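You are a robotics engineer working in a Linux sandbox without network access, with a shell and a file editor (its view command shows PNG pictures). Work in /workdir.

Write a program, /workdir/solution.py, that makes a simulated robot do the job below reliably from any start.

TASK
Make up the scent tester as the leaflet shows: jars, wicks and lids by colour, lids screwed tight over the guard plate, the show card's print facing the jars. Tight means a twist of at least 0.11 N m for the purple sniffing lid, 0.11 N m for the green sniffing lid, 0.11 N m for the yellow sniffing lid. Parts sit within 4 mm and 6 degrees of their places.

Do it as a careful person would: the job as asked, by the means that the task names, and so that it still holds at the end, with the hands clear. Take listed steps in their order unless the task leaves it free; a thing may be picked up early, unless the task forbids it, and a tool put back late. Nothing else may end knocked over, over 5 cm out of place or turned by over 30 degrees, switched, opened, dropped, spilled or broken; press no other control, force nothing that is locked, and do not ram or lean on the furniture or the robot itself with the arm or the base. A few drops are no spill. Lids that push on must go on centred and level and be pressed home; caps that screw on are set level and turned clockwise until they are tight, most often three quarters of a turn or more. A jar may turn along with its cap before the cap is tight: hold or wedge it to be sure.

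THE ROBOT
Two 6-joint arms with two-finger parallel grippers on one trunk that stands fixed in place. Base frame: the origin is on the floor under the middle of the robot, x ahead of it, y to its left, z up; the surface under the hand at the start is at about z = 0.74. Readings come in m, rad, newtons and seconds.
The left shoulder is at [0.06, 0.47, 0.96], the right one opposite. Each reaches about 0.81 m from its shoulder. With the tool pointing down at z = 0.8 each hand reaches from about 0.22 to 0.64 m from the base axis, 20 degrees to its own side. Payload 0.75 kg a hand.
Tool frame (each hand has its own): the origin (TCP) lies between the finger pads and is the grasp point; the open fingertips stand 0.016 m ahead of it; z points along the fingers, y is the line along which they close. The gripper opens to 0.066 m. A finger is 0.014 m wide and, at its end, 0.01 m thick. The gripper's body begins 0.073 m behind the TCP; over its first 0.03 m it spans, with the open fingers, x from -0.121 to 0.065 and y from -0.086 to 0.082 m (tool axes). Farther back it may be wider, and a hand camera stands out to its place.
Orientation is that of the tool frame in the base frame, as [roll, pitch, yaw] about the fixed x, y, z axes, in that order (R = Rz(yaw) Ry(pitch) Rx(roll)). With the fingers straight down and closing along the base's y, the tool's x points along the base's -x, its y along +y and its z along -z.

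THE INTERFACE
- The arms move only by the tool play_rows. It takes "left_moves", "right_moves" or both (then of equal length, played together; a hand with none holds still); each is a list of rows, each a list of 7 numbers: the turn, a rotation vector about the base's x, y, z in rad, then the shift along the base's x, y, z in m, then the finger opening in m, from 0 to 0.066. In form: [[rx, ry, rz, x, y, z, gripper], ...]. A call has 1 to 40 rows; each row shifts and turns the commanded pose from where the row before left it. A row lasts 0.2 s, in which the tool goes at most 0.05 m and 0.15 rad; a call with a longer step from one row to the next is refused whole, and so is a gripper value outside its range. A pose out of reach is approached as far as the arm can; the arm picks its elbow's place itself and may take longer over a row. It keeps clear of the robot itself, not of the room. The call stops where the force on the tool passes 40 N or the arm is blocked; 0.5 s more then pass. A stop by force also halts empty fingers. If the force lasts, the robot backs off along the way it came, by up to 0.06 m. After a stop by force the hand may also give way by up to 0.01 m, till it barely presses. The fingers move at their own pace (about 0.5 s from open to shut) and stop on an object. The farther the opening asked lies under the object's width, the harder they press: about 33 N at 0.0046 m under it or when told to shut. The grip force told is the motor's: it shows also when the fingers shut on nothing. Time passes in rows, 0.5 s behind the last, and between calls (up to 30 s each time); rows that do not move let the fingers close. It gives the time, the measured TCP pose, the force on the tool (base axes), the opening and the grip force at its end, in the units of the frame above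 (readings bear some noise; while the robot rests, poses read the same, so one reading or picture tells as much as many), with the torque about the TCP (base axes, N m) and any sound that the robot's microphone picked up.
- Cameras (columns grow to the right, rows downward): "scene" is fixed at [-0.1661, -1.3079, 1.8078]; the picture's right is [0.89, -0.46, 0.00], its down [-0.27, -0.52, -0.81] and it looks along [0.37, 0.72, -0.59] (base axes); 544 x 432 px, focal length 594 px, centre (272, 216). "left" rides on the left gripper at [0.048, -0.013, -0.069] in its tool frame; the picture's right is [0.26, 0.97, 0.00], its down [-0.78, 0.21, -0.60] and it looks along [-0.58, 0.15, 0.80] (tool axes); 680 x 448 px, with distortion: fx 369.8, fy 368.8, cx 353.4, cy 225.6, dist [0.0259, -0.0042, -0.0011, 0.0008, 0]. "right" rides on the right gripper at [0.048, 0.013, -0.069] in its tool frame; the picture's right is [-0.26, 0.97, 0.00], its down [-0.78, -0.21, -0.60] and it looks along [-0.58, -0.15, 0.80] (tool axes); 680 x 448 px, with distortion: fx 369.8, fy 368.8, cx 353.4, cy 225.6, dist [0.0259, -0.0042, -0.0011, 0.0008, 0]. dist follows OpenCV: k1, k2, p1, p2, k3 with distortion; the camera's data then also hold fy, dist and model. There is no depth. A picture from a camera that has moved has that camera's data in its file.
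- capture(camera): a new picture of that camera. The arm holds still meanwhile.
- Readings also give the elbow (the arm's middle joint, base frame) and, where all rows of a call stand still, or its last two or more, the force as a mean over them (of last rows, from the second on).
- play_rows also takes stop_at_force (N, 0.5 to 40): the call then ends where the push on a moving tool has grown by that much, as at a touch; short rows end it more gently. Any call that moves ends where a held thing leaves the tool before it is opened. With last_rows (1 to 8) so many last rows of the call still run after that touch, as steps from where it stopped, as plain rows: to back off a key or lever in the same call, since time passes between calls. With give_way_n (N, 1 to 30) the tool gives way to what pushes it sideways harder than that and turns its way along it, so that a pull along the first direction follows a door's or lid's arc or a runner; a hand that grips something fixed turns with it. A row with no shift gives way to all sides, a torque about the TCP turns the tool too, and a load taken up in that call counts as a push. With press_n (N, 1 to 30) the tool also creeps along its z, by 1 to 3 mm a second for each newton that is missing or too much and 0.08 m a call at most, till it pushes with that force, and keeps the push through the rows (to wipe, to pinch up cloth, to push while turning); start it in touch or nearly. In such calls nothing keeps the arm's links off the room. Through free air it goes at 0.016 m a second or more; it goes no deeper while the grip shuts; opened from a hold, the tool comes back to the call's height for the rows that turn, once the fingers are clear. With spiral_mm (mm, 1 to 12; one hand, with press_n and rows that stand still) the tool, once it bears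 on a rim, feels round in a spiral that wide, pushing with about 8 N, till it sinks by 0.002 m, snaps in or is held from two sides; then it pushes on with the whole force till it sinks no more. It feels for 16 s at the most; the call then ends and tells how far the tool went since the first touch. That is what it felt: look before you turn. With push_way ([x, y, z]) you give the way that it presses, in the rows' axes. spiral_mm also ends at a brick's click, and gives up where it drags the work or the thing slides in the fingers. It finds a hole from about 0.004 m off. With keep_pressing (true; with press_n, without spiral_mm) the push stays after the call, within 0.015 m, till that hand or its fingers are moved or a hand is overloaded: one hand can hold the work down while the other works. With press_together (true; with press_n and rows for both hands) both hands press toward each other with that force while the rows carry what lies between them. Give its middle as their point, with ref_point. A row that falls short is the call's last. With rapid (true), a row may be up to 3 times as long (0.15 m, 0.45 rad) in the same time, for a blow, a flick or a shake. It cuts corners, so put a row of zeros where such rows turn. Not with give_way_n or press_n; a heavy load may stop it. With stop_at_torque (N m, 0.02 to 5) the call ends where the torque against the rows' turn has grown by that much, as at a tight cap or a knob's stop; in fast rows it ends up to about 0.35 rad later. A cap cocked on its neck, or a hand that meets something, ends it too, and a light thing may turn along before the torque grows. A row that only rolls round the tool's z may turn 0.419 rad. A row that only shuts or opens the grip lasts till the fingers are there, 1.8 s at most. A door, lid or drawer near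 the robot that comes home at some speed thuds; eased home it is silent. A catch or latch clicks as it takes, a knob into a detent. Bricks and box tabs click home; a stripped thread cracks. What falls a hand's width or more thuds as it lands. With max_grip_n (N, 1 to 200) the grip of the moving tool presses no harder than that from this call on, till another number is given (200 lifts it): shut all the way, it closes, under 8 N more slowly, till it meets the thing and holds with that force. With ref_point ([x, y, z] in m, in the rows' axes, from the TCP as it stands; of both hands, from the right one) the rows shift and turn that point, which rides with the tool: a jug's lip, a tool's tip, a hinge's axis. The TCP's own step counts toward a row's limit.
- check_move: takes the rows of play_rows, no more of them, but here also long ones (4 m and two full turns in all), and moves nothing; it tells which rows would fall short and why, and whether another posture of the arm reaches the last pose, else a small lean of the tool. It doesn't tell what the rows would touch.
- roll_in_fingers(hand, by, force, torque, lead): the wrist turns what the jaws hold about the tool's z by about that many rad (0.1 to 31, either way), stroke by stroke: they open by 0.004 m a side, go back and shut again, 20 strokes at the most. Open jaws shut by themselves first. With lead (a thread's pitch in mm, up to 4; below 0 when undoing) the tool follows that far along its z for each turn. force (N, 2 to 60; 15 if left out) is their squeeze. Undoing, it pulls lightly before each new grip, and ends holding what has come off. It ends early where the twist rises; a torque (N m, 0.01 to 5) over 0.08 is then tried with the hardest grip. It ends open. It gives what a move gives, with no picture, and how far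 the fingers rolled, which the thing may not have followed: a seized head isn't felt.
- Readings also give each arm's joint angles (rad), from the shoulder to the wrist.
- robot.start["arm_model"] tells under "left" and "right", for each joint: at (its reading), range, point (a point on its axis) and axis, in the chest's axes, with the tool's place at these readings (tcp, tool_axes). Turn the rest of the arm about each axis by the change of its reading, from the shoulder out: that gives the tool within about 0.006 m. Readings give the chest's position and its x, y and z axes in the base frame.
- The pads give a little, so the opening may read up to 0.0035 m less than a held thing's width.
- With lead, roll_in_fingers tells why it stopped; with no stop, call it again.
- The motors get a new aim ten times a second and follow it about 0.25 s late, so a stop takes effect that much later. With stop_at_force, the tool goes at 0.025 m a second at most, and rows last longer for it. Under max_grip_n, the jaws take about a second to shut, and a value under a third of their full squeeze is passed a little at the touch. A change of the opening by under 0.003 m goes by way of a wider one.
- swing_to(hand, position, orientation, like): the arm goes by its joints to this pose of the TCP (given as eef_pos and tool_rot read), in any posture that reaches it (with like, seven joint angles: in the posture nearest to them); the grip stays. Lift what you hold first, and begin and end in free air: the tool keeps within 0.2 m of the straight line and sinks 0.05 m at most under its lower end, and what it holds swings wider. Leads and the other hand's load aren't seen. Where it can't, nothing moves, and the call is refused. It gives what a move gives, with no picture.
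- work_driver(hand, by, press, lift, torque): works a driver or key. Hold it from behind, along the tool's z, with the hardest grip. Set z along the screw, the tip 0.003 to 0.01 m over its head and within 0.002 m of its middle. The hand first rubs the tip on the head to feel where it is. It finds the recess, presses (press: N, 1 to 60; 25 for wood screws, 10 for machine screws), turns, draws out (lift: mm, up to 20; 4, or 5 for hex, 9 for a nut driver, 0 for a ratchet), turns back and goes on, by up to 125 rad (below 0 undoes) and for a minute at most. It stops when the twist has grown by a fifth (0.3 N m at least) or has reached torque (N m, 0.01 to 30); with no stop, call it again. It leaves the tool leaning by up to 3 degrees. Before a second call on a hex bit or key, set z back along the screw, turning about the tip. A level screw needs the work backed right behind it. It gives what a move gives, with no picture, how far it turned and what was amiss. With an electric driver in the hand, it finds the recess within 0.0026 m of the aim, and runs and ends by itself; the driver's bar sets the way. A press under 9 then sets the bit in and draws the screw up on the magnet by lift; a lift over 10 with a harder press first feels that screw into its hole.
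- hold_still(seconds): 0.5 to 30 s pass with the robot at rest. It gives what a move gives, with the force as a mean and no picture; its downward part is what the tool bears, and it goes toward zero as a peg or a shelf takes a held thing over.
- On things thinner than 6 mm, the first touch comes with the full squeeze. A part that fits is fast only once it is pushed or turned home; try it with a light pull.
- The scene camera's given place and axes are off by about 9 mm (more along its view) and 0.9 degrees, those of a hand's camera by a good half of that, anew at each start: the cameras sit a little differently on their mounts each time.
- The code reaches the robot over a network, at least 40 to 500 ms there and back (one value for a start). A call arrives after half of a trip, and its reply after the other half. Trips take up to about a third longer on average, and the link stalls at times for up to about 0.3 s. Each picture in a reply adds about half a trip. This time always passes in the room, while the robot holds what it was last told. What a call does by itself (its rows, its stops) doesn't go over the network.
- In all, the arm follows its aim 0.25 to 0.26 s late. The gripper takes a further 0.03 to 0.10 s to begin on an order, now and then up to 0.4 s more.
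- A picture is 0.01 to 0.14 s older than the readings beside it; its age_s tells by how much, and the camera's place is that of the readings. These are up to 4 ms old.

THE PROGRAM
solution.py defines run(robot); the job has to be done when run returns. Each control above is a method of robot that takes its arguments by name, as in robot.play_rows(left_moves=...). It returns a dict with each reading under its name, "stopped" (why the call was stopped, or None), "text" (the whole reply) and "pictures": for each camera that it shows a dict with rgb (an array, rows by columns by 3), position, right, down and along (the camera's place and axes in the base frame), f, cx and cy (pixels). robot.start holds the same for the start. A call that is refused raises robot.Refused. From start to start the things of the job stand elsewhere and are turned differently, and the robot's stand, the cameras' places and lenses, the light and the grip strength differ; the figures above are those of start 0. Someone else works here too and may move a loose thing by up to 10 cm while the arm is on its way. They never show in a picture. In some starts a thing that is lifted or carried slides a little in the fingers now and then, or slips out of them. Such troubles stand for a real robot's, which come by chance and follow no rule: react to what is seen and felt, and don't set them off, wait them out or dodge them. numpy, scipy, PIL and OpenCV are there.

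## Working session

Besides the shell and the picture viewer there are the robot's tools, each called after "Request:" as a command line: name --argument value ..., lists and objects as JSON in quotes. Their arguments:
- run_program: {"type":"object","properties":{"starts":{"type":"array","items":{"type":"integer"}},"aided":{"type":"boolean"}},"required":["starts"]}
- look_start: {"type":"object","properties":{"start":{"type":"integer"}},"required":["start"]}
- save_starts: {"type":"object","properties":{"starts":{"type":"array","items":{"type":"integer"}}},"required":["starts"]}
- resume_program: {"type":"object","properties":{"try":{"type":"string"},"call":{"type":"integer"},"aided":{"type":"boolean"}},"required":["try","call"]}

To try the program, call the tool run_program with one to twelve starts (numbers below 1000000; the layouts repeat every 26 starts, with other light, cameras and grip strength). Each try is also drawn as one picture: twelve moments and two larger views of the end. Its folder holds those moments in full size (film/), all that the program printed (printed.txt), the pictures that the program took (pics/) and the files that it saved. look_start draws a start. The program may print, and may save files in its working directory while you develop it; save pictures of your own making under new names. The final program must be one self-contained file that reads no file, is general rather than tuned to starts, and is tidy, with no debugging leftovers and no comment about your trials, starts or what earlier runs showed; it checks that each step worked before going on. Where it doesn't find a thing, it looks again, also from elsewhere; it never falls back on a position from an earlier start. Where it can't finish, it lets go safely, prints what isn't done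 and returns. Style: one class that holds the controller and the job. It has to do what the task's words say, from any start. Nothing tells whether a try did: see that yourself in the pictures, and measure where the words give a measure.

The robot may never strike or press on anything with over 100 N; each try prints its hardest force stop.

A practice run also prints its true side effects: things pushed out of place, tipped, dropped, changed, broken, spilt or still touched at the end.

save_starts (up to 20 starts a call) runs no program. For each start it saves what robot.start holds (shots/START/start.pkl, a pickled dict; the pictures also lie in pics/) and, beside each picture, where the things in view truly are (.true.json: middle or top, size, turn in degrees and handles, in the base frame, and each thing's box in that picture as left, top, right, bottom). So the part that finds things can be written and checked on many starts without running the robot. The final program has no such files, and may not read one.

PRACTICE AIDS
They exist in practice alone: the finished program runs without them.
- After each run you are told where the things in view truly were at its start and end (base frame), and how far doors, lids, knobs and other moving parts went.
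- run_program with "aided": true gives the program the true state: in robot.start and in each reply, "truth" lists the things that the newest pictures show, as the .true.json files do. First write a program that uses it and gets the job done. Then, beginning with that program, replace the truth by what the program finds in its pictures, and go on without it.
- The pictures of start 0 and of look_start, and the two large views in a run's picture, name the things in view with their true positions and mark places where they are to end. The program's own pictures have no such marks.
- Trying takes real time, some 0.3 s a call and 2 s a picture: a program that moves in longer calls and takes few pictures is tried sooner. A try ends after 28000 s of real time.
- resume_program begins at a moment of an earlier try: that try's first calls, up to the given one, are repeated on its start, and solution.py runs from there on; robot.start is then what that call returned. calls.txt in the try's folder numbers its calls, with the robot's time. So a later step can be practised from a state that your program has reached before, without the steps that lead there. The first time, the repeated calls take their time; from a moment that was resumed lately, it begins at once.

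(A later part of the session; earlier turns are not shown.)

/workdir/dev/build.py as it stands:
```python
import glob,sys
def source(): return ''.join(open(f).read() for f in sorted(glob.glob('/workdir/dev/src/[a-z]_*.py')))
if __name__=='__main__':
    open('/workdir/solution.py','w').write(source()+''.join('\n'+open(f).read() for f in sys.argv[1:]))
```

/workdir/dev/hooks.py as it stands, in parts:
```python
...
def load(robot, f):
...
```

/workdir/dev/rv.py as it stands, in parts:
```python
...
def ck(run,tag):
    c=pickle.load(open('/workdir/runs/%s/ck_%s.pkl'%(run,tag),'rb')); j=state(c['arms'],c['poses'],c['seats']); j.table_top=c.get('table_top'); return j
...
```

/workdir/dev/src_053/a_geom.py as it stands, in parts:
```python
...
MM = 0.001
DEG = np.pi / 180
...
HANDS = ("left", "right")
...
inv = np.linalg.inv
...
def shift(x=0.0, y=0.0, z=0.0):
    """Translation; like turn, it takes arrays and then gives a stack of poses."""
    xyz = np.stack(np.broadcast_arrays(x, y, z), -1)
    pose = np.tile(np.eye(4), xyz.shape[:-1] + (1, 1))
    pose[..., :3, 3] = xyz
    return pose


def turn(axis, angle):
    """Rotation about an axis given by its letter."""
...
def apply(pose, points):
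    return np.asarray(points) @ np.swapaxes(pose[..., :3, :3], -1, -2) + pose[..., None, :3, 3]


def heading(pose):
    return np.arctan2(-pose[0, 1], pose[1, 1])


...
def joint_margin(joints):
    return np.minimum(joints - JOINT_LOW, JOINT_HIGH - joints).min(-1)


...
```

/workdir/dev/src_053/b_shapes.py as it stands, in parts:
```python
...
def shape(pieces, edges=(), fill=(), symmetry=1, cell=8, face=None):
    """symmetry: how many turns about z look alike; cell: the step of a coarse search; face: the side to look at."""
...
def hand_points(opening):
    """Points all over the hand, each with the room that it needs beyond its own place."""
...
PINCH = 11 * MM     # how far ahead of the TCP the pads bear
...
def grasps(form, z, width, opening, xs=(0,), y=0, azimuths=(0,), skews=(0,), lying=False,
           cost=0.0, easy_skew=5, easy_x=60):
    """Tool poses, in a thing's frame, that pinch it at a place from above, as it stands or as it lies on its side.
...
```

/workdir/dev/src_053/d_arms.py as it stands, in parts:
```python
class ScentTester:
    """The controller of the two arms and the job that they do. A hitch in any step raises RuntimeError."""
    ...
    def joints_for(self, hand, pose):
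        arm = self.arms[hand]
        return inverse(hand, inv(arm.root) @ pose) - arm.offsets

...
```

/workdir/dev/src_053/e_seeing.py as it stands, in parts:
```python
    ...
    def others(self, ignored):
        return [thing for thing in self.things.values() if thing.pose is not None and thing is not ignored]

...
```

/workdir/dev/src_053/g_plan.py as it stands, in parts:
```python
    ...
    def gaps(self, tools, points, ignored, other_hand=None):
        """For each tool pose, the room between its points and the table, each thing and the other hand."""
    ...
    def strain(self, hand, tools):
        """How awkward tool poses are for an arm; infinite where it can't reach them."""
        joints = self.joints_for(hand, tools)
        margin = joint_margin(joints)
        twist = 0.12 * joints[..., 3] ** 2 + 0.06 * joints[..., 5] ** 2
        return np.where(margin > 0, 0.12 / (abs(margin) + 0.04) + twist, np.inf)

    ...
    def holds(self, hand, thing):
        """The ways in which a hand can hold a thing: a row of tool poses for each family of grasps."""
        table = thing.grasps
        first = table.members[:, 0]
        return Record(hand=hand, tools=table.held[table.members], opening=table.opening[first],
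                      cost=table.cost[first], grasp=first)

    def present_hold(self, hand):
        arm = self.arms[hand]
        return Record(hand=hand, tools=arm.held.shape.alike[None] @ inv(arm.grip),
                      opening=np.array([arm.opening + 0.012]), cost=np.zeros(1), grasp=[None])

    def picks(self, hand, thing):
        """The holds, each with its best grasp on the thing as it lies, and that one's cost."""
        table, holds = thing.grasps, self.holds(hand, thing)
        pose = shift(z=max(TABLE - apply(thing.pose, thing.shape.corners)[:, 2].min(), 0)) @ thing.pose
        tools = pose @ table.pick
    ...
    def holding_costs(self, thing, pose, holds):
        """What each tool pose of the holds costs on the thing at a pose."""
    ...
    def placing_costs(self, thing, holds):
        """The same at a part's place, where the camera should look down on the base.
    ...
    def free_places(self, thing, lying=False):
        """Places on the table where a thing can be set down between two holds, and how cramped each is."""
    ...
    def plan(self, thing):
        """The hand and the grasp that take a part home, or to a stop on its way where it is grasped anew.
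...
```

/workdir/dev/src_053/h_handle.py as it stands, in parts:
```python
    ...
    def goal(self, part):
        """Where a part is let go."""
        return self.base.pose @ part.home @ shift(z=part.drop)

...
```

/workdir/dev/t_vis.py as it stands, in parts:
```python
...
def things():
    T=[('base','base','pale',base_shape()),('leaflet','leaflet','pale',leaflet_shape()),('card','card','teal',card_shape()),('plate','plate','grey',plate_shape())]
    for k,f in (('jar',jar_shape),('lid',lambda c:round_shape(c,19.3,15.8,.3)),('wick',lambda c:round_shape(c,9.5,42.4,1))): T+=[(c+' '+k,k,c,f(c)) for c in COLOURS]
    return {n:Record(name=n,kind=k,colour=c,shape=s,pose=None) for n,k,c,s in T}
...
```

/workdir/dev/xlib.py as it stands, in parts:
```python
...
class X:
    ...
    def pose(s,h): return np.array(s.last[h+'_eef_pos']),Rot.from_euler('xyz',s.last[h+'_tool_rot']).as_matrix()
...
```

View /tmp/o.png

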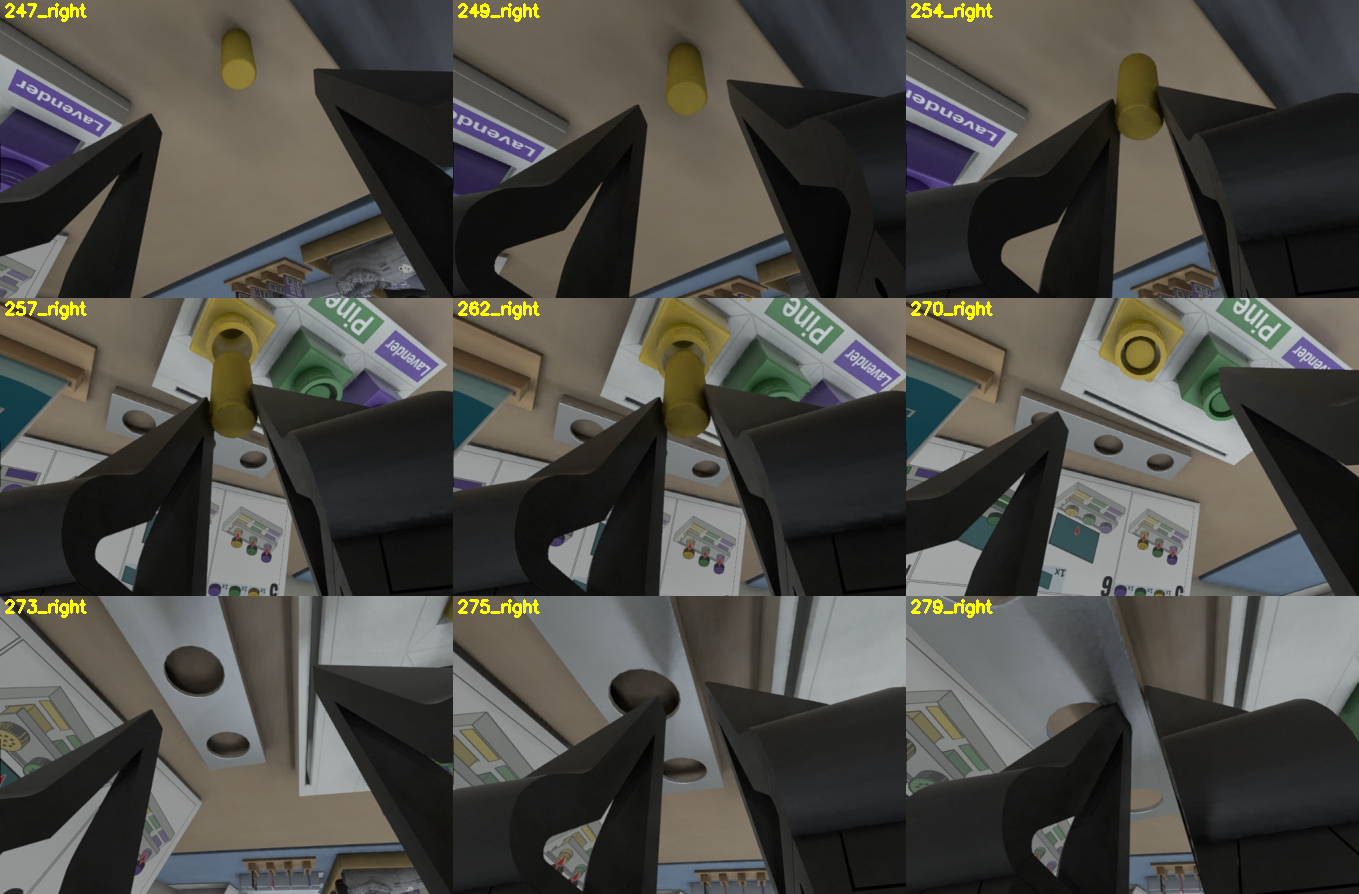

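```bash
cd /workdir/dev; python3 build.py hooks.py; cat src/b_shapes.py | sed -n 150,311p
```

```text
def leaflet_shape():
    """A board that leans back, toward +y, from its foot."""
    lean = turn("x", -30 * DEG)
    along = (-205, -195, -180, -100, 0, 100, 180, 195, 205)
    colour, weight, face = probes("pale", 1.0, along, [0], (8, 16, 26))
    fill = [(colour, weight, apply(lean, face)), probes("table", 1.0, along, (-6, -14), [0]),
            probes("table", 0.3, (-218, 218), (-6, 3), [0])]
    pieces = [block(210, 1.5, 0, 305, place=lean)]
    return shape(pieces, outline(pieces, "plain"), fill)


def neighbour_shape():
    """The room that the next work place takes up, toward +y: its goods and its own leaflet."""
    return shape([block(300, 200, 0, 65, place=shift(y=0.2)),
                  block(1.5, 200, 0, 305, place=shift(0.18, 0.25) @ turn("y", 30 * DEG))])


# Cuts through a finger: z, half width, inner and outer face beyond half the opening.
FINGER = [(17, 6, 0.3, 2.7), (-41, 22, 5, 24), (-47, 28, 5, 24.5), (-52, 30, 6, 25), (-72, 24, 7, 25)]
# Boxes of the gripper's body as x, y and z ranges: rail, camera, spare camera, its stalk, wrist.
BODY = [(-38, 30, -78, 78, -108, -72), (28, 65, -26, 26, -96, -68), (-121, -76, -33, 33, -138, -94),
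        (-76, -25, -20, 20, -138, -112), (-34, 30, -36, 36, -225, -108)]


def finger_corners(opening):
    cuts = [[np.array([(sx * width, side * (opening / 2 / MM + y), z) for sx in (-1, 1) for y in faces]) * MM
             for z, width, *faces in FINGER] for side in (-1, 1)]
    return [np.vstack(pair) for finger in cuts for pair in zip(finger, finger[1:])]


def body_corners():
    return [np.stack(grid(box[0:2], box[2:4], box[4:6]), -1) * MM for box in BODY]


@lru_cache(maxsize=None)
def hand_points(opening):
    """Points all over the hand, each with the room that it needs beyond its own place."""
    cuts = [[np.interp(-z, [-cut[0] for cut in FINGER], column) for column in zip(*FINGER)]
            for z in (17, 8, -3, -15, -28, -41, -52, -70)]
    points = [(sx * width, side * (opening / 2 / MM + y), z, max(0, -z / 20))
              for z, width, *faces in cuts for y in faces for sx in (-1, 0, 1) for side in (-1, 1)]
    for box in BODY:
        axes = [np.linspace(low, high, int((high - low) / 26) + 2) for low, high in zip(box[::2], box[1::2])]
        points += list(zip(*grid(*axes, [6])))
    return np.array(points) * MM


def clearance(points, pose, pieces):
    """Distance of points from a thing, below 0 inside it."""
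    distance = np.inf
    for piece in pieces:
        local = abs(apply(piece.frame @ inv(pose), points)) - piece.half
        flat = local[..., :2] + piece.corner
        side = norm(np.maximum(flat, 0), axis=-1) + np.minimum(flat.max(-1), 0) - piece.corner
        outside = np.hypot(np.maximum(side, 0), np.maximum(local[..., 2], 0))
        distance = np.minimum(distance, outside + np.minimum(np.maximum(side, local[..., 2]), 0))
    return distance


def pierces(eye, points, piece, limit, margin):
    """Which rays from the eye, followed up to limit times the way to their points, pass within a margin of a piece."""
    start = piece.planes[:, :3] @ eye + piece.planes[:, 3] - margin
    closing = (eye - points) @ piece.planes[:, :3].T
    cut = start / np.where(abs(closing) < 1e-9, 1e-9, closing)
    enter = np.where(closing > -1e-9, cut, 0).max(1)
    return np.maximum(enter, 0) < np.where(closing <= -1e-9, cut, limit).min(1, initial=limit)


# ---------------------------------------------------------------- the things and the ways to hold them

PINCH = 11 * MM     # how far ahead of the TCP the pads bear
TILTS = np.r_[np.arange(-30, 53, 7.5), 57] * DEG


def grasps(form, z, width, opening, xs=(0,), y=0, azimuths=(0,), skews=(0,), lying=False,
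           cost=0.0, easy_skew=5, easy_x=60):
    """Tool poses, in a thing's frame, that pinch it at a place from above, as it stands or as it lies on its side.

    Grasps of one family are the same but for the thing's symmetry, or for a skew of the fingers
    that the thing gives in to when it is lifted."""
    copy, x, azimuth, tilt, skew = grid(range(form.symmetry), xs, azimuths, TILTS, skews)
    lift = 3 * abs(np.sin(tilt)) + (opening / 2 - 4) * abs(np.sin(skew * DEG)) * (1 if z < 12 else 0.6 * lying)
    place = form.alike[copy] @ shift(x * MM, y * MM, z * MM) @ turn("y", -np.pi / 2 * lying) @ shift(z=lift * MM)
    hand = pointing_down(azimuth * DEG, tilt) @ shift(z=-PINCH)
    room = clearance(apply(place @ hand, np.vstack(body_corners()) * (1, 0, 1)), np.eye(4), form.pieces).min(1)
    cost = cost + (tilt / 0.55) ** 2 + (x / easy_x) ** 2 + (skew / easy_skew) ** 2
    return dict(pick=place @ turn("x", skew * DEG) @ hand, held=place @ hand,
                family=np.c_[x, 0 * x + y, 0 * x + z, azimuth, tilt], square=skew == 0,
                cost=np.where(room > 3 * MM, cost, np.inf),
                width=np.full(len(x), width * MM), opening=np.full(len(x), opening * MM))


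def grasp_table(form, holds):
    """All grasps of a thing, by columns. members has a row for each family, with its grasps that aren't skewed."""
    sets = [grasps(form, **hold) for hold in holds]
    table = Record(**{key: np.concatenate([one[key] for one in sets]) for key in sets[0]})
    table.family = np.unique(table.family, axis=0, return_inverse=True)[1].ravel()
    squares = np.flatnonzero(table.square)
    table.members = squares[np.argsort(table.family[squares], kind="stable")].reshape(-1, form.symmetry)
    return table


def toppled(radius, height):
    """How a thing of this size lies on its side."""
    return shift(z=radius * MM) @ turn("y", np.pi / 2) @ shift(z=-height / 2 * MM)


def make_thing(name, colour, form, holds=(), home=(0, 0, 0), meets=0, let_go=None, slant=5.5, rests=(np.eye(4),)):
    """What is known of a thing beforehand, and room for what is found out about it.

    home: where a part ends on the base; meets, let_go: its height as it first touches there, and as it is let go;
    slant: the degrees by which it may sit askew; rests: the ways in which it may lie on the table."""
    let_go = let_go or home[2]
    return Record(
        name=name, kind=name.split()[-1], colour=colour, shape=form, rests=rests, slant=slant * DEG,
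        grasps=grasp_table(form, holds) if holds else None,
        home=shift(*np.array(home) * MM), drop=(let_go - home[2]) * MM, guide=(meets - let_go) * MM,
        pose=None,          # where it is
        seat=None,          # its pose on the base, once it rides on that
        origin=None,        # where it was taken from
        missed_at=None,     # where it was expected and not found
        tried=[],           # tool poses with which it couldn't be taken up
        misses=0,           # tries at its place with the present hold
        turned=0.0,         # how far a lid has been screwed on
        tight=False)


def make_things():
    """All things by name; the parts stand in the order of the leaflet."""
    things = [make_thing("base", "pale", base_shape()), make_thing("leaflet", "pale", leaflet_shape()),
              make_thing("holder", "wood", shape([block(90, 30, 0, 6), block(86, 9, 6, 24)])),
              make_thing("trunk", None, shape([block(160, 750, 0, 130)]))]
    things[-1].pose = shift(z=TABLE)
    things += [make_thing(hand + " neighbour", None, neighbour_shape()) for hand in HANDS]

    holds = [dict(z=29, width=40, opening=54),
             dict(z=52, width=29.4, opening=46, azimuths=range(0, 90, 15), cost=2.5),
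             dict(z=27, width=40, opening=62, azimuths=(0, 180), skews=range(-30, 31, 10), lying=True,
                  cost=3.0, easy_skew=15)]
    things += [make_thing(colour + " jar", colour, jar_shape(colour), holds, (x, POCKET_Y, POCKET_FLOOR), BASE_TOP,
                          slant=4, rests=(np.eye(4), toppled(20, JAR_TOP))) for colour, x in POCKET_X.items()]

    holds = [dict(z=37, width=19, opening=36),
             dict(z=24, width=19, opening=27, xs=[-3], azimuths=(0, 180), lying=True, cost=3.0)]
    things += [make_thing(colour + " wick", colour, round_shape(colour, 9.5, 42.4, 1), holds, (x, POCKET_Y, 27.2),
                          RIM, RIM - 27, slant=20, rests=(np.eye(4), toppled(9.5, 42.4)))
               for colour, x in POCKET_X.items()]

    holds = [dict(z=9.5, width=49, opening=64, xs=range(-45, 46, 15)),
             dict(z=9, width=8.5, opening=19, xs=(-66, 0, 66), y=20.2, azimuths=(0, 180), skews=range(-30, 1, 5),
                  cost=1.0, easy_skew=25)]
    things.append(make_thing("plate", "grey", plate_shape(), holds, (0, POCKET_Y, 45), RIM - 9.6))

    holds = [dict(z=9.5, width=39, opening=54)]
    things += [make_thing(colour + " lid", colour, round_shape(colour, 19.3, 15.8, 0.3), holds,
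                          (x, POCKET_Y, THREAD_END), RIM + 1, THREAD_START) for colour, x in POCKET_X.items()]

    holds = [dict(z=91, width=3, opening=24, xs=range(-66, 67, 11), azimuths=(0, 180), skews=range(-12, 13, 3),
                  easy_x=28)]
    things.append(make_thing("card", "teal", card_shape(), holds, (0, SLOT_Y, SLOT_FLOOR), BASE_TOP,
                             rests=[shift(z=CARD_IN_HOLDER * MM)]))
    return {thing.name: thing for thing in things}
```

Request:
run_program --starts '[600026]'

```text
start 600026: the program ran to its end; ended at 674 s after 333 calls; force stops 0; side effects: scent guard is still touched; picture: runs/056_start600026/film.png
truly, at the start (base frame, m): tester base middle [0.49, -0.106, 0.754], turned -90.0 degrees; purple scent jar middle [0.602, 0.023, 0.77], turned 31.0 degrees; purple scent wick middle [0.522, 0.057, 0.762], turned -107.0 degrees; green scent jar middle [0.416, 0.06, 0.77], turned -157.0 degrees; green scent wick middle [0.554, 0.146, 0.762], turned 137.0 degrees; yellow scent jar middle [0.492, 0.137, 0.77], turned 20.0 degrees; yellow scent wick middle [0.358, 0.2, 0.762], turned 134.0 degrees; guard plate middle [0.608, -0.138, 0.747], turned -87.0 degrees; teal show card middle [0.586, -0.345, 0.801], turned -90.0 degrees; purple sniffing lid middle [0.492, -0.435, 0.748], turned -51.0 degrees; green sniffing lid middle [0.407, -0.26, 0.748], turned -88.0 degrees; yellow sniffing lid middle [0.472, -0.36, 0.748], turned 161.0 degrees; small left-foot grey bear slipper middle [0.387, 0.361, 0.773], turned -88.0 degrees; purple size ticket middle [0.541, 0.355, 0.767], turned -90.0 degrees; card holder middle [0.587, -0.345, 0.752], turned -90.0 degrees; grey size ticket middle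 [0.577, 0.355, 0.767], turned -90.0 degrees
truly, at the end (base frame, m): tester base middle [0.49, -0.106, 0.754], turned -90.0 degrees; purple scent jar middle [0.48, -0.04, 0.782], turned 0.0 degrees; purple scent wick middle [0.481, -0.04, 0.788], turned -119.0 degrees; green scent jar middle [0.48, -0.106, 0.782], turned -90.0 degrees; green scent wick middle [0.478, -0.105, 0.788], turned 66.0 degrees; yellow scent jar middle [0.48, -0.172, 0.782], turned 0.0 degrees; yellow scent wick middle [0.48, -0.171, 0.788], turned 85.0 degrees; guard plate middle [0.249, -0.445, 1.012], turned -180.0 degrees; teal show card middle [0.586, -0.345, 0.801], turned -90.0 degrees; purple sniffing lid middle [0.492, -0.435, 0.748], turned -51.0 degrees; green sniffing lid middle [0.407, -0.26, 0.748], turned -88.0 degrees; yellow sniffing lid middle [0.472, -0.36, 0.748], turned 161.0 degrees; small right-foot purple rabbit slipper middle [0.387, 0.458, 0.768], turned 85.0 degrees; small left-foot grey bear slipper middle [0.387, 0.361, 0.773], turned -88.0 degrees; purple size ticket middle [0.541, 0.355, 0.767], turned -90.0 degrees; grey size ticket middle [0.577, 0.355, 0.767], turned -90.0 degrees
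Hitch: there is no room to set the plate down.
Hitch: there is no room to set the plate down.
Hitch: there is no room to set the plate down.
Hitch: there is no room to set the plate down.
Hitch: there is no room to set the plate down.
Hitch: there is no room to set the plate down.
Hitch: there is no room to set the plate down.
Hitch: there is no room to set the plate down.
Hitch: there is no room to set the plate down.
Hitch: there is no room to set the plate down.
Hitch: there is no room to set the plate down.
Hitch: there is no room to set the plate down.
Hitch: there is no room to set the plate down.
Not done: plate, purple lid, green lid, yellow lid, card.
333 calls 109 pics cpu 192
```

```bash
cd /workdir/dev; cp final_053.py /workdir/solution.py; L=../runs/056_start600026; ls $L | tr '\n' ' '; grep -n "plan ====" $L/log.txt | head -30; n=$(grep -n "plan ======== plate" $L/log.txt | head -1 | cut -d: -f1); sed -n "$n,$((n+24))p" $L/log.txt | cut -c1-200; cat t_pl5.py; cat xlib.py | head -40
```

```text
calls.txt ck_0036.pkl ck_0054.pkl ck_0065.pkl ck_0078.pkl ck_0090.pkl ck_0104.pkl ck_0115.pkl ck_0124.pkl ck_0134.pkl ck_0147.pkl ck_0159.pkl ck_0180.pkl ck_0191.pkl ck_0203.pkl ck_0213.pkl ck_0222.pkl ck_0234.pkl ck_0248.pkl ck_0258.pkl ck_0268.pkl ck_0276.pkl ck_0284.pkl ck_0292.pkl ck_0300.pkl ck_0308.pkl ck_0316.pkl ck_0324.pkl ck_0332.pkl film film.png log.txt pics plays.pkl printed.txt solution.py v 70:  54 p24   120.6 plan ======== purple jar left cost 3.9 direct tilt 38 w 40 sq True
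83:  65 p27   151.3 plan ======== purple jar left cost 1.0 direct held
102:  78 p30   168.7 plan ======== green jar right cost 2.3 direct tilt 23 w 40 sq True
115:  90 p33   187.8 plan ======== green jar right cost 1.0 direct held
134: 104 p36   207.2 plan ======== yellow jar left cost 3.8 table tilt 7 w 40 sq True
147: 115 p39   228.9 plan ======== yellow jar left cost 3.5 table held
156: 124 p41   248.8 plan ======== yellow jar right cost 1.1 direct tilt 0 w 40 sq True
169: 134 p44   265.1 plan ======== yellow jar right cost 0.7 direct held
188: 147 p47   281.8 plan ======== purple wick left cost 2.3 direct tilt 23 w 19 sq True
201: 159 p50   299.4 plan ======== purple wick left cost 1.7 direct held
220: 180 p53   325.5 plan ======== green wick left cost 3.6 direct tilt 38 w 19 sq True
232: 191 p56   339.0 plan ======== green wick left cost 2.2 direct held
251: 203 p59   357.1 plan ======== yellow wick left cost 3.8 table tilt 0 w 19 sq True
263: 213 p62   372.1 plan ======== yellow wick left cost 3.6 table held
272: 222 p64   386.2 plan ======== yellow wick right cost 1.3 direct tilt 7 w 19 sq True
285: 234 p67   404.4 plan ======== yellow wick right cost 1.7 direct held
304: 248 p70   424.9 plan ======== plate right cost 6.0 table tilt 15 w 8 sq False
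316: 258 p73   441.5 plan ======== plate right cost inf direct held
326: 268 p77   471.0 plan ======== plate right cost inf direct held
334: 276 p81   492.2 plan ======== plate right cost inf direct held
342: 284 p85   514.2 plan ======== plate right cost inf direct held
350: 292 p89   537.1 plan ======== plate right cost inf direct held
358: 300 p93   561.5 plan ======== plate right cost inf direct held
366: 308 p97   585.7 plan ======== plate right cost inf direct held
374: 316 p101  606.4 plan ======== plate right cost inf direct held
382: 324 p105  630.5 plan ======== plate right cost inf direct held
390: 332 p109  656.5 plan ======== plate right cost inf direct held
 248 p70   424.9 plan ======== plate right cost 6.0 table tilt 15 w 8 sq False
 249 p70   433.0 travel right r[  0.2  -0.3  -0.1] t[  -0.2   -1.7    1.9] q[  0.51   1.05   0.72   0.15   1.21  -1.22]
 250 p71   433.0 sight plate share 0.82 met 177 n1 r[  0.4   0.2   0.3] t[   0.5    1.2   -0.0]
 251 p71   434.9 slide r[  0.2   0.0   0.0] t[  -1.3    0.2    2.2] Fz 2
 253 p71   437.3 settle r[  0.2  -0.2  -0.1] t[  -0.5    0.8    1.1]
 254 p72   437.3 sight plate share 0.83 met 130 n1 r[ -0.0  -0.1  -0.1] t[  -0.0   -0.1    0.1]
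 255 p72   438.8 slide r[  0.2  -0.0  -0.0] t[   0.5    0.7    0.4] Fz 3
 255 p72   438.8 settle r[  0.2  -0.0  -0.0] t[   0.5    0.9   -0.6]
 256 p72   439.9 fingers 0.0 -> 7.5 30.7N
 257 p72   441.5 slide r[  0.1  -0.2   0.3] t[   1.9    0.8    1.1] Fz -6
 258 p73   441.5 measure_held plate share 0.95 met 62 n1 r[  0.7   1.1   0.1] t[   0.9    0.8   -2.6]
 258 p73   441.5 advance CK plate done False cpu 62
 258 p73   441.5 plan ======== plate right cost inf direct held
!! 258 p73 advance there is no room to set the plate down [plate 0.95/65]
 259 p73   454.1 slide r[  0.1  -0.1  -0.0] t[   1.7    0.5    1.2] Fz -6
 259 p73   454.1 recover ok
 260 p73   459.6 travel right r[  0.3   0.1  -0.1] t[  -5.1    0.0   -3.0] q[  0.28  -0.52   2.19  -0.07   1.49   0.25]
 261 p73   462.9 travel left r[  0.0  -0.2  -0.4] t[  -1.5   -0.6   -1.0] q[  1.02   0.37   1.29  -0.05   1.40   0.42]
 263 p74   465.2 travel left r[  0.1   0.3   0.1] t[  -0.8   -0.4   -0.2] q[  0.71   0.18   1.50   0.05   1.55   0.59]
 265 p75   467.7 travel left r[ -0.1  -0.2   0.1] t[  -1.2   -0.0    2.8] q[  0.66   0.55   1.02   0.01   1.42  -0.15]
 267 p76   471.0 travel left r[  0.1   0.0   0.1] t[   2.0    0.8    1.3] q[  0.74   0.72   0.73  -0.15   1.65   1.21]
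 268 p77   471.0 advance CK plate done False cpu 73
 268 p77   471.0 plan ======== plate right cost inf direct held
!! 268 p77 advance there is no room to set the plate down [base 0.92/687][card 1.00/52]
 268 p77   471.0 recover ok
from rv import *
import re
for f in sorted(glob.glob('/workdir/runs/03[4-9]_*/log.txt')+glob.glob('/workdir/runs/04*/log.txt')):
    L=open(f).read().split('\n'); run=f.split('/')[-2]
    for i,l in enumerate(L):
        if re.search(r'plan ======== plate .* w 8',l):
            k=next(k for k in range(i,len(L)) if 'fingers 0.0' in L[k] or L[k].startswith('!!'))
            if L[k].startswith('!!'): continue
            m=next(x for x in L[k:] if 'measure_held' in x); p=int(m.split()[1][1:])
            d=pickle.load(open('/workdir/runs/%s/v/%03d.pkl'%(run,p),'rb')); a=[a for a in d['arms'].values() if a['held']][0]
            pin=(inv(a['grip'])@shift(z=PINCH)); 
            d0=pickle.load(open('/workdir/runs/%s/v/%03d.pkl'%(run,p-1),'rb')); T=d0['camera']@inv(a['mount']); sk=np.arcsin(T[2,1])/DEG
            sq=lambda s: re.sub(r'\s+',' ',s)
            sl=[x for x in L[i:k] if 'slide' in x][-1]
            print(run,sq(l.split('tilt')[1])[:4],'skew %3.0f'%sk,'pin',(pin[:3,3]/MM).round(),'| settle',sq(L[k-1].split('t[')[1]),sl.split(']')[-1],'|',sq(L[k].split('->')[1]),'|',sq(m.split('plate')[1].split(' r[')[1]))
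import numpy as np, pickle, os, time
from scipy.spatial.transform import Rotation as Rot
np.set_printoptions(precision=4,suppress=True,linewidth=200)
SH={'left':np.array([.06,.47,.96]),'right':np.array([.06,-.47,.96])}
def toolR(az,tilt,roll=0):
    return Rot.from_euler('z',az).as_matrix()@Rot.from_euler('y',-tilt).as_matrix()@np.diag([-1.,1,-1])@Rot.from_euler('z',roll).as_matrix()
def azim(h,p): return np.arctan2(p[1]-SH[h][1],p[0]-SH[h][0])
class X:
    def __init__(s,robot):
        s.r=robot; s.last=robot.start; s.log=[]
        s.cmd={h:s.pose(h) for h in SH}; s.g={h:.066 for h in SH}
        s.truth={t['name']:t for t in s.tr(robot.start)}
    def tr(s,d):
        t=d.get('truth',[])
        return t['things'] if isinstance(t,dict) else t
    def pose(s,h): return np.array(s.last[h+'_eef_pos']),Rot.from_euler('xyz',s.last[h+'_tool_rot']).as_matrix()
    def go(s,h,p,R=None,g=None,step=.03,hold=0,**kw):
        p0,R0=s.cmd[h]; p=np.array(p,float); R=R0 if R is None else R
        if g is not None: s.g[h]=g
        w=Rot.from_matrix(R@R0.T).as_rotvec()
        n=int(max(1,np.ceil(np.linalg.norm(p-p0)/step),np.ceil(np.linalg.norm(w)/.12)))
        rows=[[*(w/n),*((p-p0)/n),s.g[h]]]*n+[[0,0,0,0,0,0,s.g[h]]]*hold
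        for i in range(0,len(rows),40):
            s.last=s.r.play_rows(**{h+'_moves':[[float(v) for v in r] for r in rows[i:i+40]]},**kw)
        s.cmd[h]=(p,R)
        pass
    def rep(s,h):
        p,R=s.cmd[h]; q,Q=s.pose(h)
        print(h,'t',s.last['clock'],'cmd',p,'err mm',np.round(1000*(q-p),1),'deg',np.round(np.degrees(Rot.from_matrix(Q@R.T).as_rotvec()),2),'F',s.last[h+'_force'],'M',s.last[h+'_moment'],'op',s.last[h+'_opening'],s.last['stopped'],list(s.last.get('pictures',{})))
    def snap(s,c,tag=''):
        d=s.r.capture(camera=c); s.last={**s.last,**d}
        s.log.append((tag,c,d)); return d
    def save(s): pickle.dump((s.r.start,s.log),open('log.pkl','wb'))
```

```bash
cd /workdir/dev; cat rv.py; cat src/a_geom.py | sed -n 1,202p | grep -n -E "^[A-Z_, ]+ =|^def " ; sed -n '/^def joint_margin/,/^def backed/p' src/a_geom.py; sed -n '/^def plate_shape/,/^def /p' src/b_shapes.py
```

```text
import build,pickle,glob,sys,time
exec(build.source().replace("normals[good]))","normals[good], index[good]))").replace("found, normals in traces","found, normals, _ in traces").replace("met=met, expected=expected)","met=met, expected=expected, miss=miss, traces=traces)"))
np.set_printoptions(linewidth=200,formatter={'float':lambda v:'%6.2f'%v})
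def st(v): return 'r[%5.1f %5.1f %5.1f] t[%6.1f %6.1f %6.1f]' % (*(v[:3] / DEG), *(v[3:] / MM))
THINGS=make_things()
def state(arms,poses,seats):
    j=ScentTester.__new__(ScentTester); j.things={n:Record(**vars(t)) for n,t in THINGS.items()}
    for n,t in j.things.items(): t.pose=poses.get(n); t.seat=seats.get(n)
    j.parts=[t for t in j.things.values() if t.grasps]; j.base=j.things['base']
    j.unsurveyed=False; j.calibrated=any(a.get("calibrated",poses.get("card") is not None) for a in arms.values()); j.arms={h:Record(**a) for h,a in arms.items()}
    for a in j.arms.values(): a.held=j.things[a.held] if a.held else None
    return j
def ck(run,tag):
    c=pickle.load(open('/workdir/runs/%s/ck_%s.pkl'%(run,tag),'rb')); j=state(c['arms'],c['poses'],c['seats']); j.table_top=c.get('table_top'); return j
def view(run,p):
    d=pickle.load(open('/workdir/runs/%s/v/%03d.pkl'%(run,p),'rb')); j=state(d['arms'],d['poses'],d['seats'])
    F=[f for f in sorted(glob.glob('/workdir/runs/%s/pics/*.png'%run),key=lambda f:int(f.split('/')[-1].split('_')[0])) if '/000_' not in f]
    N=len(glob.glob('/workdir/runs/%s/v/*.pkl'%run))
    w=Record(hand=d['hand'],raw=cv2.imread(F[len(F)-N+p-1])[...,::-1].copy(),joints=d['joints'],distortion=d['distortion'],focal=d['focal'],centre=d['centre']); j.develop(w); return j,w
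def draw(j,w,fits=(),z=2,names=()):
    im=cv2.resize((255*np.clip(w.rgb[...,::-1]/230,0,1)**.7).astype(np.uint8),None,fx=z,fy=z,interpolation=cv2.INTER_CUBIC)
    for c in cv2.findContours(cv2.resize((w.open>.5).astype(np.uint8),None,fx=z,fy=z),cv2.RETR_LIST,cv2.CHAIN_APPROX_NONE)[0]: cv2.polylines(im,[c],True,(255,200,0),1)
    dot=lambda u,c:cv2.circle(im,tuple(int(16*((a+.5)*z-.5)) for a in u),20,c,-1,cv2.LINE_AA,4)
    for t,f in list(fits)+[(j.things[n],None) for n in names]:
        P=t.pose if f is None else f.pose; i=j.visible_edges(t,P,w)[0]; ok=set()
        if f is not None and f.expected:
            k=0
            for tr in f.traces:
                if tr[0] is w: ok=set(tr[4][abs(f.miss[k:k+len(tr[4])])<1])
                k+=len(tr[4])
        for a,u in zip(i,pixels_of(w,P,t.shape.edges.point[i])): dot(u,(0,255,0) if a in ok else (0,0,255))
    return im
def auto(run,p,z=2,crop=None,extra=()):
    j,w=view(run,p); fits=[]; h=w.hand
    for a in j.arms.values():
        if a.held: fits.append((a.held,j.fit(a.held,[w],a.held.pose,IN_FINGERS*(1 if a is j.arms[h] else 2),j.tool(h if a is j.arms[h] else OTHER[h])@shift(z=PINCH))))
    for n in ['base']+list(extra):
        if j.things[n].pose is not None: fits.append((j.things[n],j.fit(j.things[n],[w],j.things[n].pose,NEAR)))
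    print(run,p,[(t.name,round(f.share,2),f.met) for t,f in fits]); im=draw(j,w,fits,z)
    return im if crop is None else im[crop[2]*z:crop[3]*z,crop[0]*z:crop[1]*z]
def sheet(ims,cols=2):
    ims=ims+[0*ims[0]]*(-len(ims)%cols); cv2.imwrite('/tmp/o.png',np.vstack([np.hstack(ims[i:i+cols]) for i in range(0,len(ims),cols)]))
18:MM = 0.001
19:DEG = np.pi / 180
20:TABLE = 0.74
21:WORK_AREA = ((0.27, -0.55), (0.8, 0.45))    # the least and the greatest x and y at which things are sought
22:HANDS = ("left", "right")
23:OTHER = {"left": "right", "right": "left"}
24:OPEN = 0.066
25:BACK_OFF = 0.05     # the straight way of the tool to a thing and from it
26:HOVER = 0.008       # how far over its place a thing is lined up
27:DETOUR = 2.0        # the cost of a change of grasp on a thing's way
28:BLIND = 5.0         # the cost of a grasp that hides the base from the hand's camera
29:FULL_GRIP = 200     # N; no limit
30:LID_GRIP = 15       # N; the fingers slip on a tight lid well before its thread is harmed
31:TIGHT = 0.3         # N m at the wrist: the 0.11 that is asked, the wrist's own friction and a margin
32:UP = np.array([0.0, 0.0, 1.0])
39:def shift(x=0.0, y=0.0, z=0.0):
47:def turn(axis, angle):
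57:def motion(step):
64:def as_step(pose):
69:def difference(goal, pose):
76:def stepped(pose, step):
83:def apply(pose, points):
87:def heading(pose):
91:def footing(pose, height=None):
96:def about(point, pose):
101:def grid(*axes):
105:def pointing_down(azimuth, tilt):
110:def backed_off(tool, distance=BACK_OFF, rise=1.0):
118:SIDE = {"left": 1.0, "right": -1.0}
119:UPPER_ARM, ELBOW_BEND = np.hypot(0.3, 0.06), np.arctan2(0.06, 0.3)
120:FOREARM, HAND_LENGTH = 0.3, 0.1997
121:JOINT_LOW = np.array([-2.1, -1.66, ELBOW_BEND + 0.32, -2.1, 0.19, -2.96])
122:JOINT_HIGH = np.array([2.1, 1.215, 2.76, 2.1, 2.16, 2.96])
123:JOINT_EASE = np.array([1.2, 1.5, 3, 5, 5.5, 5.5]) * 1e-3  # smaller moves need less lead
124:JOINT_STILL = np.array([1.2, 4, 3, 2, 1.5, 4]) * 1e-3     # moves too small to be worth making
125:JOINT_STRIDE = np.array([8, 4, 8, 12, 15, 20]) * 1e-3     # the size of an easy correction
126:JIGGLE = np.array([8, 0, 0, 0, 13, 20]) * 1e-3            # swings that circle the tool by about 2 mm
127:LEEWAY = np.array([10, 10, 5, 0.3, 0.3, 1]) * 1e-3        # errors of the tool that weigh alike
128:BIAS_LIMIT = np.array([0.02] * 3 + [0.008] * 3)           # how far a command may be trimmed
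129:CALIBRATION_SPREAD = np.array([0.01] * 3 + [0.005] * 3 + [0.04] * 6 + [0.02] * 3 + [0.007] * 3)
130:SIGHTING_NOISE = np.array([0.002] * 3 + [0.0003] * 3)
132:CAMERA_TILTS = np.array([[0] * 6] + [[np.cos(a), np.sin(a), 0, 0, 0, 0] for a in np.arange(6) * np.pi / 3]) * 5 * DEG
135:def shoulder(hand):
139:def parking(hand):
143:def forward(hand, joints):
151:def inverse(hand, pose, bend=0.0):
164:def limited(hand, joints, margin):
171:def lags(joints):
178:def aimed(mount, orientation, target, distance):
184:def joint_margin(joints):
188:def azimuth_from(hand, point):
192:def read_tool(reply, hand):
198:def read_camera(picture):
def joint_margin(joints):
    return np.minimum(joints - JOINT_LOW, JOINT_HIGH - joints).min(-1)


def azimuth_from(hand, point):
    return np.arctan2(*(point - shoulder(hand)[:3, 3])[1::-1])


def read_tool(reply, hand):
    pose = shift(*reply[hand + "_eef_pos"])
    pose[:3, :3] = Rotation.from_euler("xyz", reply[hand + "_tool_rot"]).as_matrix()
    return pose


def read_camera(picture):
    pose = shift(*picture["position"])
    axes = np.array([picture["right"], picture["down"], picture["along"]]).T
    pose[:3, :3] = Rotation.from_matrix(axes).as_matrix()
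    return pose
def plate_shape():
    """A bar with a hole for each jar's neck."""
    edges = border(ring(95, 24.5, 14), "plain")
    for x in POCKET_X.values():
        edges += border(ring(16, 16, 14, 16, (x, 0)), "plain", False)
    fill = [probes("grey", 1.0, (-89, -42, -24, 24, 42, 89), (-18, 0, 18), [14]),
            probes("grey", -0.5, (-70, -62, -4, 4, 62, 70), (-4, 4), [14]),
            probes("grey", -0.3, (-80, -40, 0, 40, 80), (-32, 32), [14]),
            probes("grey", -0.2, (-103, 103), (-12, 12), [14])]
    return shape([block(95, 24.5, 0, 14)], edges, fill, 2, face=UP)


def card_shape():
```

```bash
cd /workdir/dev; cat > t_ns.py <<'E'
from rv import *
j0=ck('056_start600026','0248'); t0=j0.things['plate']; p=j0.plan(t0)
print('before',p.cost,p.hand,p.stop[:3,3]/MM,heading(p.stop)/DEG,'from',t0.pose[:3,3]/MM,heading(t0.pose)/DEG)
H=t0.grasps.held[p.grasp]; print('planned pinch',(H@shift(z=PINCH))[:3,3]/MM)
j=ck('056_start600026','0258'); t=j.things['plate']; a=j.arms['right']; t.origin=t0.pose
print('real pinch',(inv(a.grip)@shift(z=PINCH))[:3,3]/MM, 'opening',a.opening)
hold=j.present_hold('right')
for nm,P in (('stop',p.stop),('origin',t0.pose),('goal',j.goal(t))):
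    for T in P@hold.tools[0]:
        print(nm,'margin',joint_margin(j.joints_for('right',T)),j.joints_for('right',T),'gaps',j.gaps(T[None],hand_points(round(hold.opening[0],3)),t)[0]/MM)
print([x.name for x in j.others(t)])
S,c=j.free_places(t); print(len(S)); 
for h in HANDS: print(h,np.isfinite(j.strain(h,S[:,None]@hold.tools[0]).min(1)).sum())
sec=[j.holds(h,t) for h in HANDS]
for s in sec: s.cost=s.cost+j.placing_costs(t,s).min(1); print(s.hand,np.sort(s.cost)[:5],np.isfinite(s.cost).sum())
S0,c0=j0.free_places(t0); print(len(S0))
print(np.c_[S[:,:2,3]/MM,[heading(s)/DEG for s in S],c,j.strain('right',S[:,None]@hold.tools[0]).min(1)][np.argsort(c+j.strain('right',S[:,None]@hold.tools[0]).min(1))[:8]])
E
python3 t_ns.py
```

```text
before 6.030608127386786 right [360.00 -40.00 740.00] 90.0 from [610.33 -134.45 738.99] 93.05177714453815
planned pinch [  0.00  20.20  10.26]
real pinch [  1.56  19.41   7.98] opening 0.0075
stop margin 0.4778406501612518 [  0.94   0.72   1.57   0.22   0.67  -0.87] gaps [  0.40  39.00  39.00  39.00  39.00  39.00  39.00  39.00  39.00  39.00  39.00  39.00  39.00  39.00  39.00  39.00  39.00]
stop margin 0.09988412006274228 [  1.01   1.12   0.77  -0.23   1.51   2.58] gaps [  0.40  22.12  39.00  39.00  39.00  39.00  39.00  17.90  39.00  39.00  23.12  39.00  39.00  39.00  39.00  39.00  39.00]
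origin margin -0.20319766456617677 [  0.49   1.34   0.31   0.20   1.40  -1.20] gaps [ -0.60   9.60  39.00  39.00  39.00  39.00  39.00  39.00  28.93  16.78  39.00  34.61  22.70  39.00  39.00  39.00  29.60]
origin margin -0.31427194497838984 [  0.62   1.39   0.20  -0.31   1.70   2.09] gaps [ -0.61  39.00   6.39  39.00  39.00  39.00  39.00  39.00  39.00  39.00  39.00  39.00  39.00  39.00  39.00  39.00  39.00]
goal margin -0.31427194497838984 [  0.78   1.32   0.20  -0.28   1.82   2.29] gaps [ 44.99  17.40  39.00  39.00  39.00  39.00  39.00  26.40  -9.30  36.95  32.35  -6.04  39.00  39.00  39.00  39.00  39.00]
goal margin 0.4640442360751421 [  0.67   0.75   1.33   0.22   0.93  -1.09] gaps [ 44.98  17.40  39.00  39.00  39.00  39.00  39.00  36.95  -9.30  26.40  39.00  -6.04  32.35  39.00  39.00  39.00  39.00]
['base', 'leaflet', 'holder', 'trunk', 'left neighbour', 'right neighbour', 'purple jar', 'green jar', 'yellow jar', 'purple wick', 'green wick', 'yellow wick', 'purple lid', 'green lid', 'yellow lid', 'card']
988
left 658
right 141
left [  2.84   3.08   5.39   5.53   5.74] 12
right [  0.40   0.41   0.43   0.45   0.50] 82
988
[[360.00 -40.00  90.00   0.04   0.28]
 [360.00 -20.00  90.00   0.04   0.29]
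 [360.00 -60.00  90.00   0.04   0.31]
 [360.00   0.00  90.00   0.04   0.31]
 [360.00 -80.00  90.00   0.04   0.33]
 [360.00  20.00  90.00   0.04   0.34]
 [360.00 -100.00  90.00   0.04   0.36]
 [360.00  40.00  90.00   0.04   0.38]]
```

```bash
cd /workdir/dev; nproc; cp -r src src_054pre; python3 - <<'E'
import re
p='src/g_plan.py'; s=open(p).read()
old='''    def present_hold(self, hand):
        arm = self.arms[hand]
        return Record(hand=hand, tools=arm.held.shape.alike[None] @ inv(arm.grip),
                      opening=np.array([arm.opening + 0.012]), cost=np.zeros(1), grasp=[None])
'''
new='''    def present_hold(self, hand):
        """The hold that a hand has. Where the fingertips would meet the table first, the thing is let go higher."""
        arm = self.arms[hand]
        opening = round(arm.opening + 0.012, 3)
        tips = apply(inv(arm.grip), hand_points(opening)[:12, :3])
        tool = shift(z=max(MM - tips[:, 2].min(), 0)) @ inv(arm.grip)
        return Record(hand=hand, tools=arm.held.shape.alike[None] @ tool, opening=np.array([opening]),
                      cost=np.zeros(1), grasp=[None])
'''
assert old in s; open(p,'w').write(s.replace(old,new))
E
sed -n '/^def shape/,/^def /p' src/b_shapes.py; sed -n '/^def apply/,/^def heading/p' src/a_geom.py; ls ../runs/*/ck_0*.pkl | cut -d/ -f3 | uniq | tail -60 | tr '\n' ' '
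```

```text
2
def shape(pieces, edges=(), fill=(), symmetry=1, cell=8, face=None):
    """symmetry: how many turns about z look alike; cell: the step of a coarse search; face: the side to look at."""
    names = ("point", "tangent", "inward", "front", "back", "colour", "piece")
    edges = Record(**{name: np.array(column) for name, column in zip(names, zip(*edges))})
    corners = np.vstack([piece.corners for piece in pieces])
    return Record(pieces=pieces, edges=edges, fill=fill, symmetry=symmetry, cell=cell * MM, face=face, corners=corners,
                  alike=turn("z", np.arange(symmetry) * 2 * np.pi / symmetry))


def base_shape():
def apply(pose, points):
    return np.asarray(points) @ np.swapaxes(pose[..., :3, :3], -1, -2) + pose[..., None, :3, 3]


def heading(pose):
034_start154 034_start155 035_start208 035_start209 035_start210 035_start211 035_start212 035_start213 035_start216 035_start218 035_start219 035_start220 035_start225 035_start230 036_start240 036_start241 036_start243 036_start247 036_start248 036_start249 036_start250 036_start252 036_start253 036_start254 036_start255 036_start257 037_start261 037_start263 037_start264 037_start265 037_start266 037_start269 037_start271 037_start272 037_start274 037_start276 037_start277 037_start279 038_start274 038_start286 038_start288 038_start290 038_start294 038_start296 038_start299 038_start304 038_start306 038_start308 038_start309 038_start311 040_start1045 040_start1047 042_start1045 043_start1047 044_start1045 045_start1045 046_start1045 048_start1045 052_start1128 056_start600026 
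```

```bash
cd /workdir/dev; cat > t_stress.py <<'E'
import os; os.environ['OMP_NUM_THREADS']=os.environ['OPENBLAS_NUM_THREADS']='1'
from rv import *
from collections import Counter
part=int(sys.argv[1]); rng=np.random.default_rng(part); T0=time.time()
new=ScentTester.present_hold
def old(self, hand):
    arm = self.arms[hand]
    return Record(hand=hand, tools=arm.held.shape.alike[None] @ inv(arm.grip), opening=np.array([arm.opening + 0.012]), cost=np.zeros(1), grasp=[None])
F=sorted(glob.glob('/workdir/runs/03[5-8]_*/ck_0*.pkl')); cases=[]
for a,b in zip(F,F[1:]):
    if a.split('/')[-2]!=b.split('/')[-2]: continue
    c0,c=pickle.load(open(a,'rb')),pickle.load(open(b,'rb'))
    for h,arm in c['arms'].items():
        n=arm['held']
        if n and not any(x['held'] for x in c0['arms'].values()) and c0['poses'][n] is not None and n!='card': cases.append((b,h,n,c0['poses'][n]))
cases=[c for c in cases if c[2]=='plate' or 'lid' in c[2] and rng.random()<.5 or rng.random()<.15][part::2]; rng.shuffle(cases)
N=Counter()
def placeable(j,h,t):
    hold=j.present_hold(h); places,cr=j.free_places(t); order=np.argsort(cr+j.strain(h,places[:,None]@hold.tools[0]).min(1))
    for k,p in enumerate([t.origin,*places[order[:40]]]):
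        if np.isfinite(j.holding_costs(t,p,hold)[0].min()): return 'place'
    return 'origin' if joint_margin(j.joints_for(h,t.origin@inv(j.arms[h].grip)))>=-.06 else 'NONE'
for f,h,n,origin in cases:
    if time.time()-T0>240: break
    j=ck(f.split('/')[-2],f.split('ck_')[1][:4]); t=j.things[n]; t.origin=origin; t.misses=0; a=j.arms[h]
    d=(rng.normal()*2*MM,0,rng.normal()*3*MM); sw=rng.normal()*5*DEG
    a.grip=shift(z=PINCH)@shift(*d)@turn('y',sw)@shift(z=-PINCH)@a.grip; t.pose=j.tool(h)@a.grip; res=[]
    for fn in (old,new):
        ScentTester.present_hold=fn; p=j.plan(t)
        res.append(('direct' if p.stop is None else 'table' if p.taker is None else 'air') if np.isfinite(p.cost) else 'inf/'+placeable(j,h,t))
    N[t.kind,*res]+=1
    if 'inf' in res[1]: print(f[14:],h,n,np.array(d)/MM,sw/DEG,res)
for k in sorted(N): print(k,N[k])
E
python3 t_stress.py 0 > /tmp/s0.txt 2>&1 & python3 t_stress.py 1 > /tmp/s1.txt 2>&1; wait; cat /tmp/s0.txt /tmp/s1.txt
```

```text
('jar', 'direct', 'direct') 5
('jar', 'table', 'table') 7
('lid', 'direct', 'direct') 36
('plate', 'air', 'table') 1
('plate', 'direct', 'direct') 18
('plate', 'inf/NONE', 'table') 1
('plate', 'table', 'table') 20
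('wick', 'direct', 'direct') 7
('jar', 'direct', 'direct') 9
('jar', 'table', 'table') 2
('lid', 'direct', 'direct') 41
('plate', 'direct', 'direct') 26
('plate', 'table', 'table') 18
('wick', 'direct', 'direct') 8
('wick', 'table', 'table') 7
```

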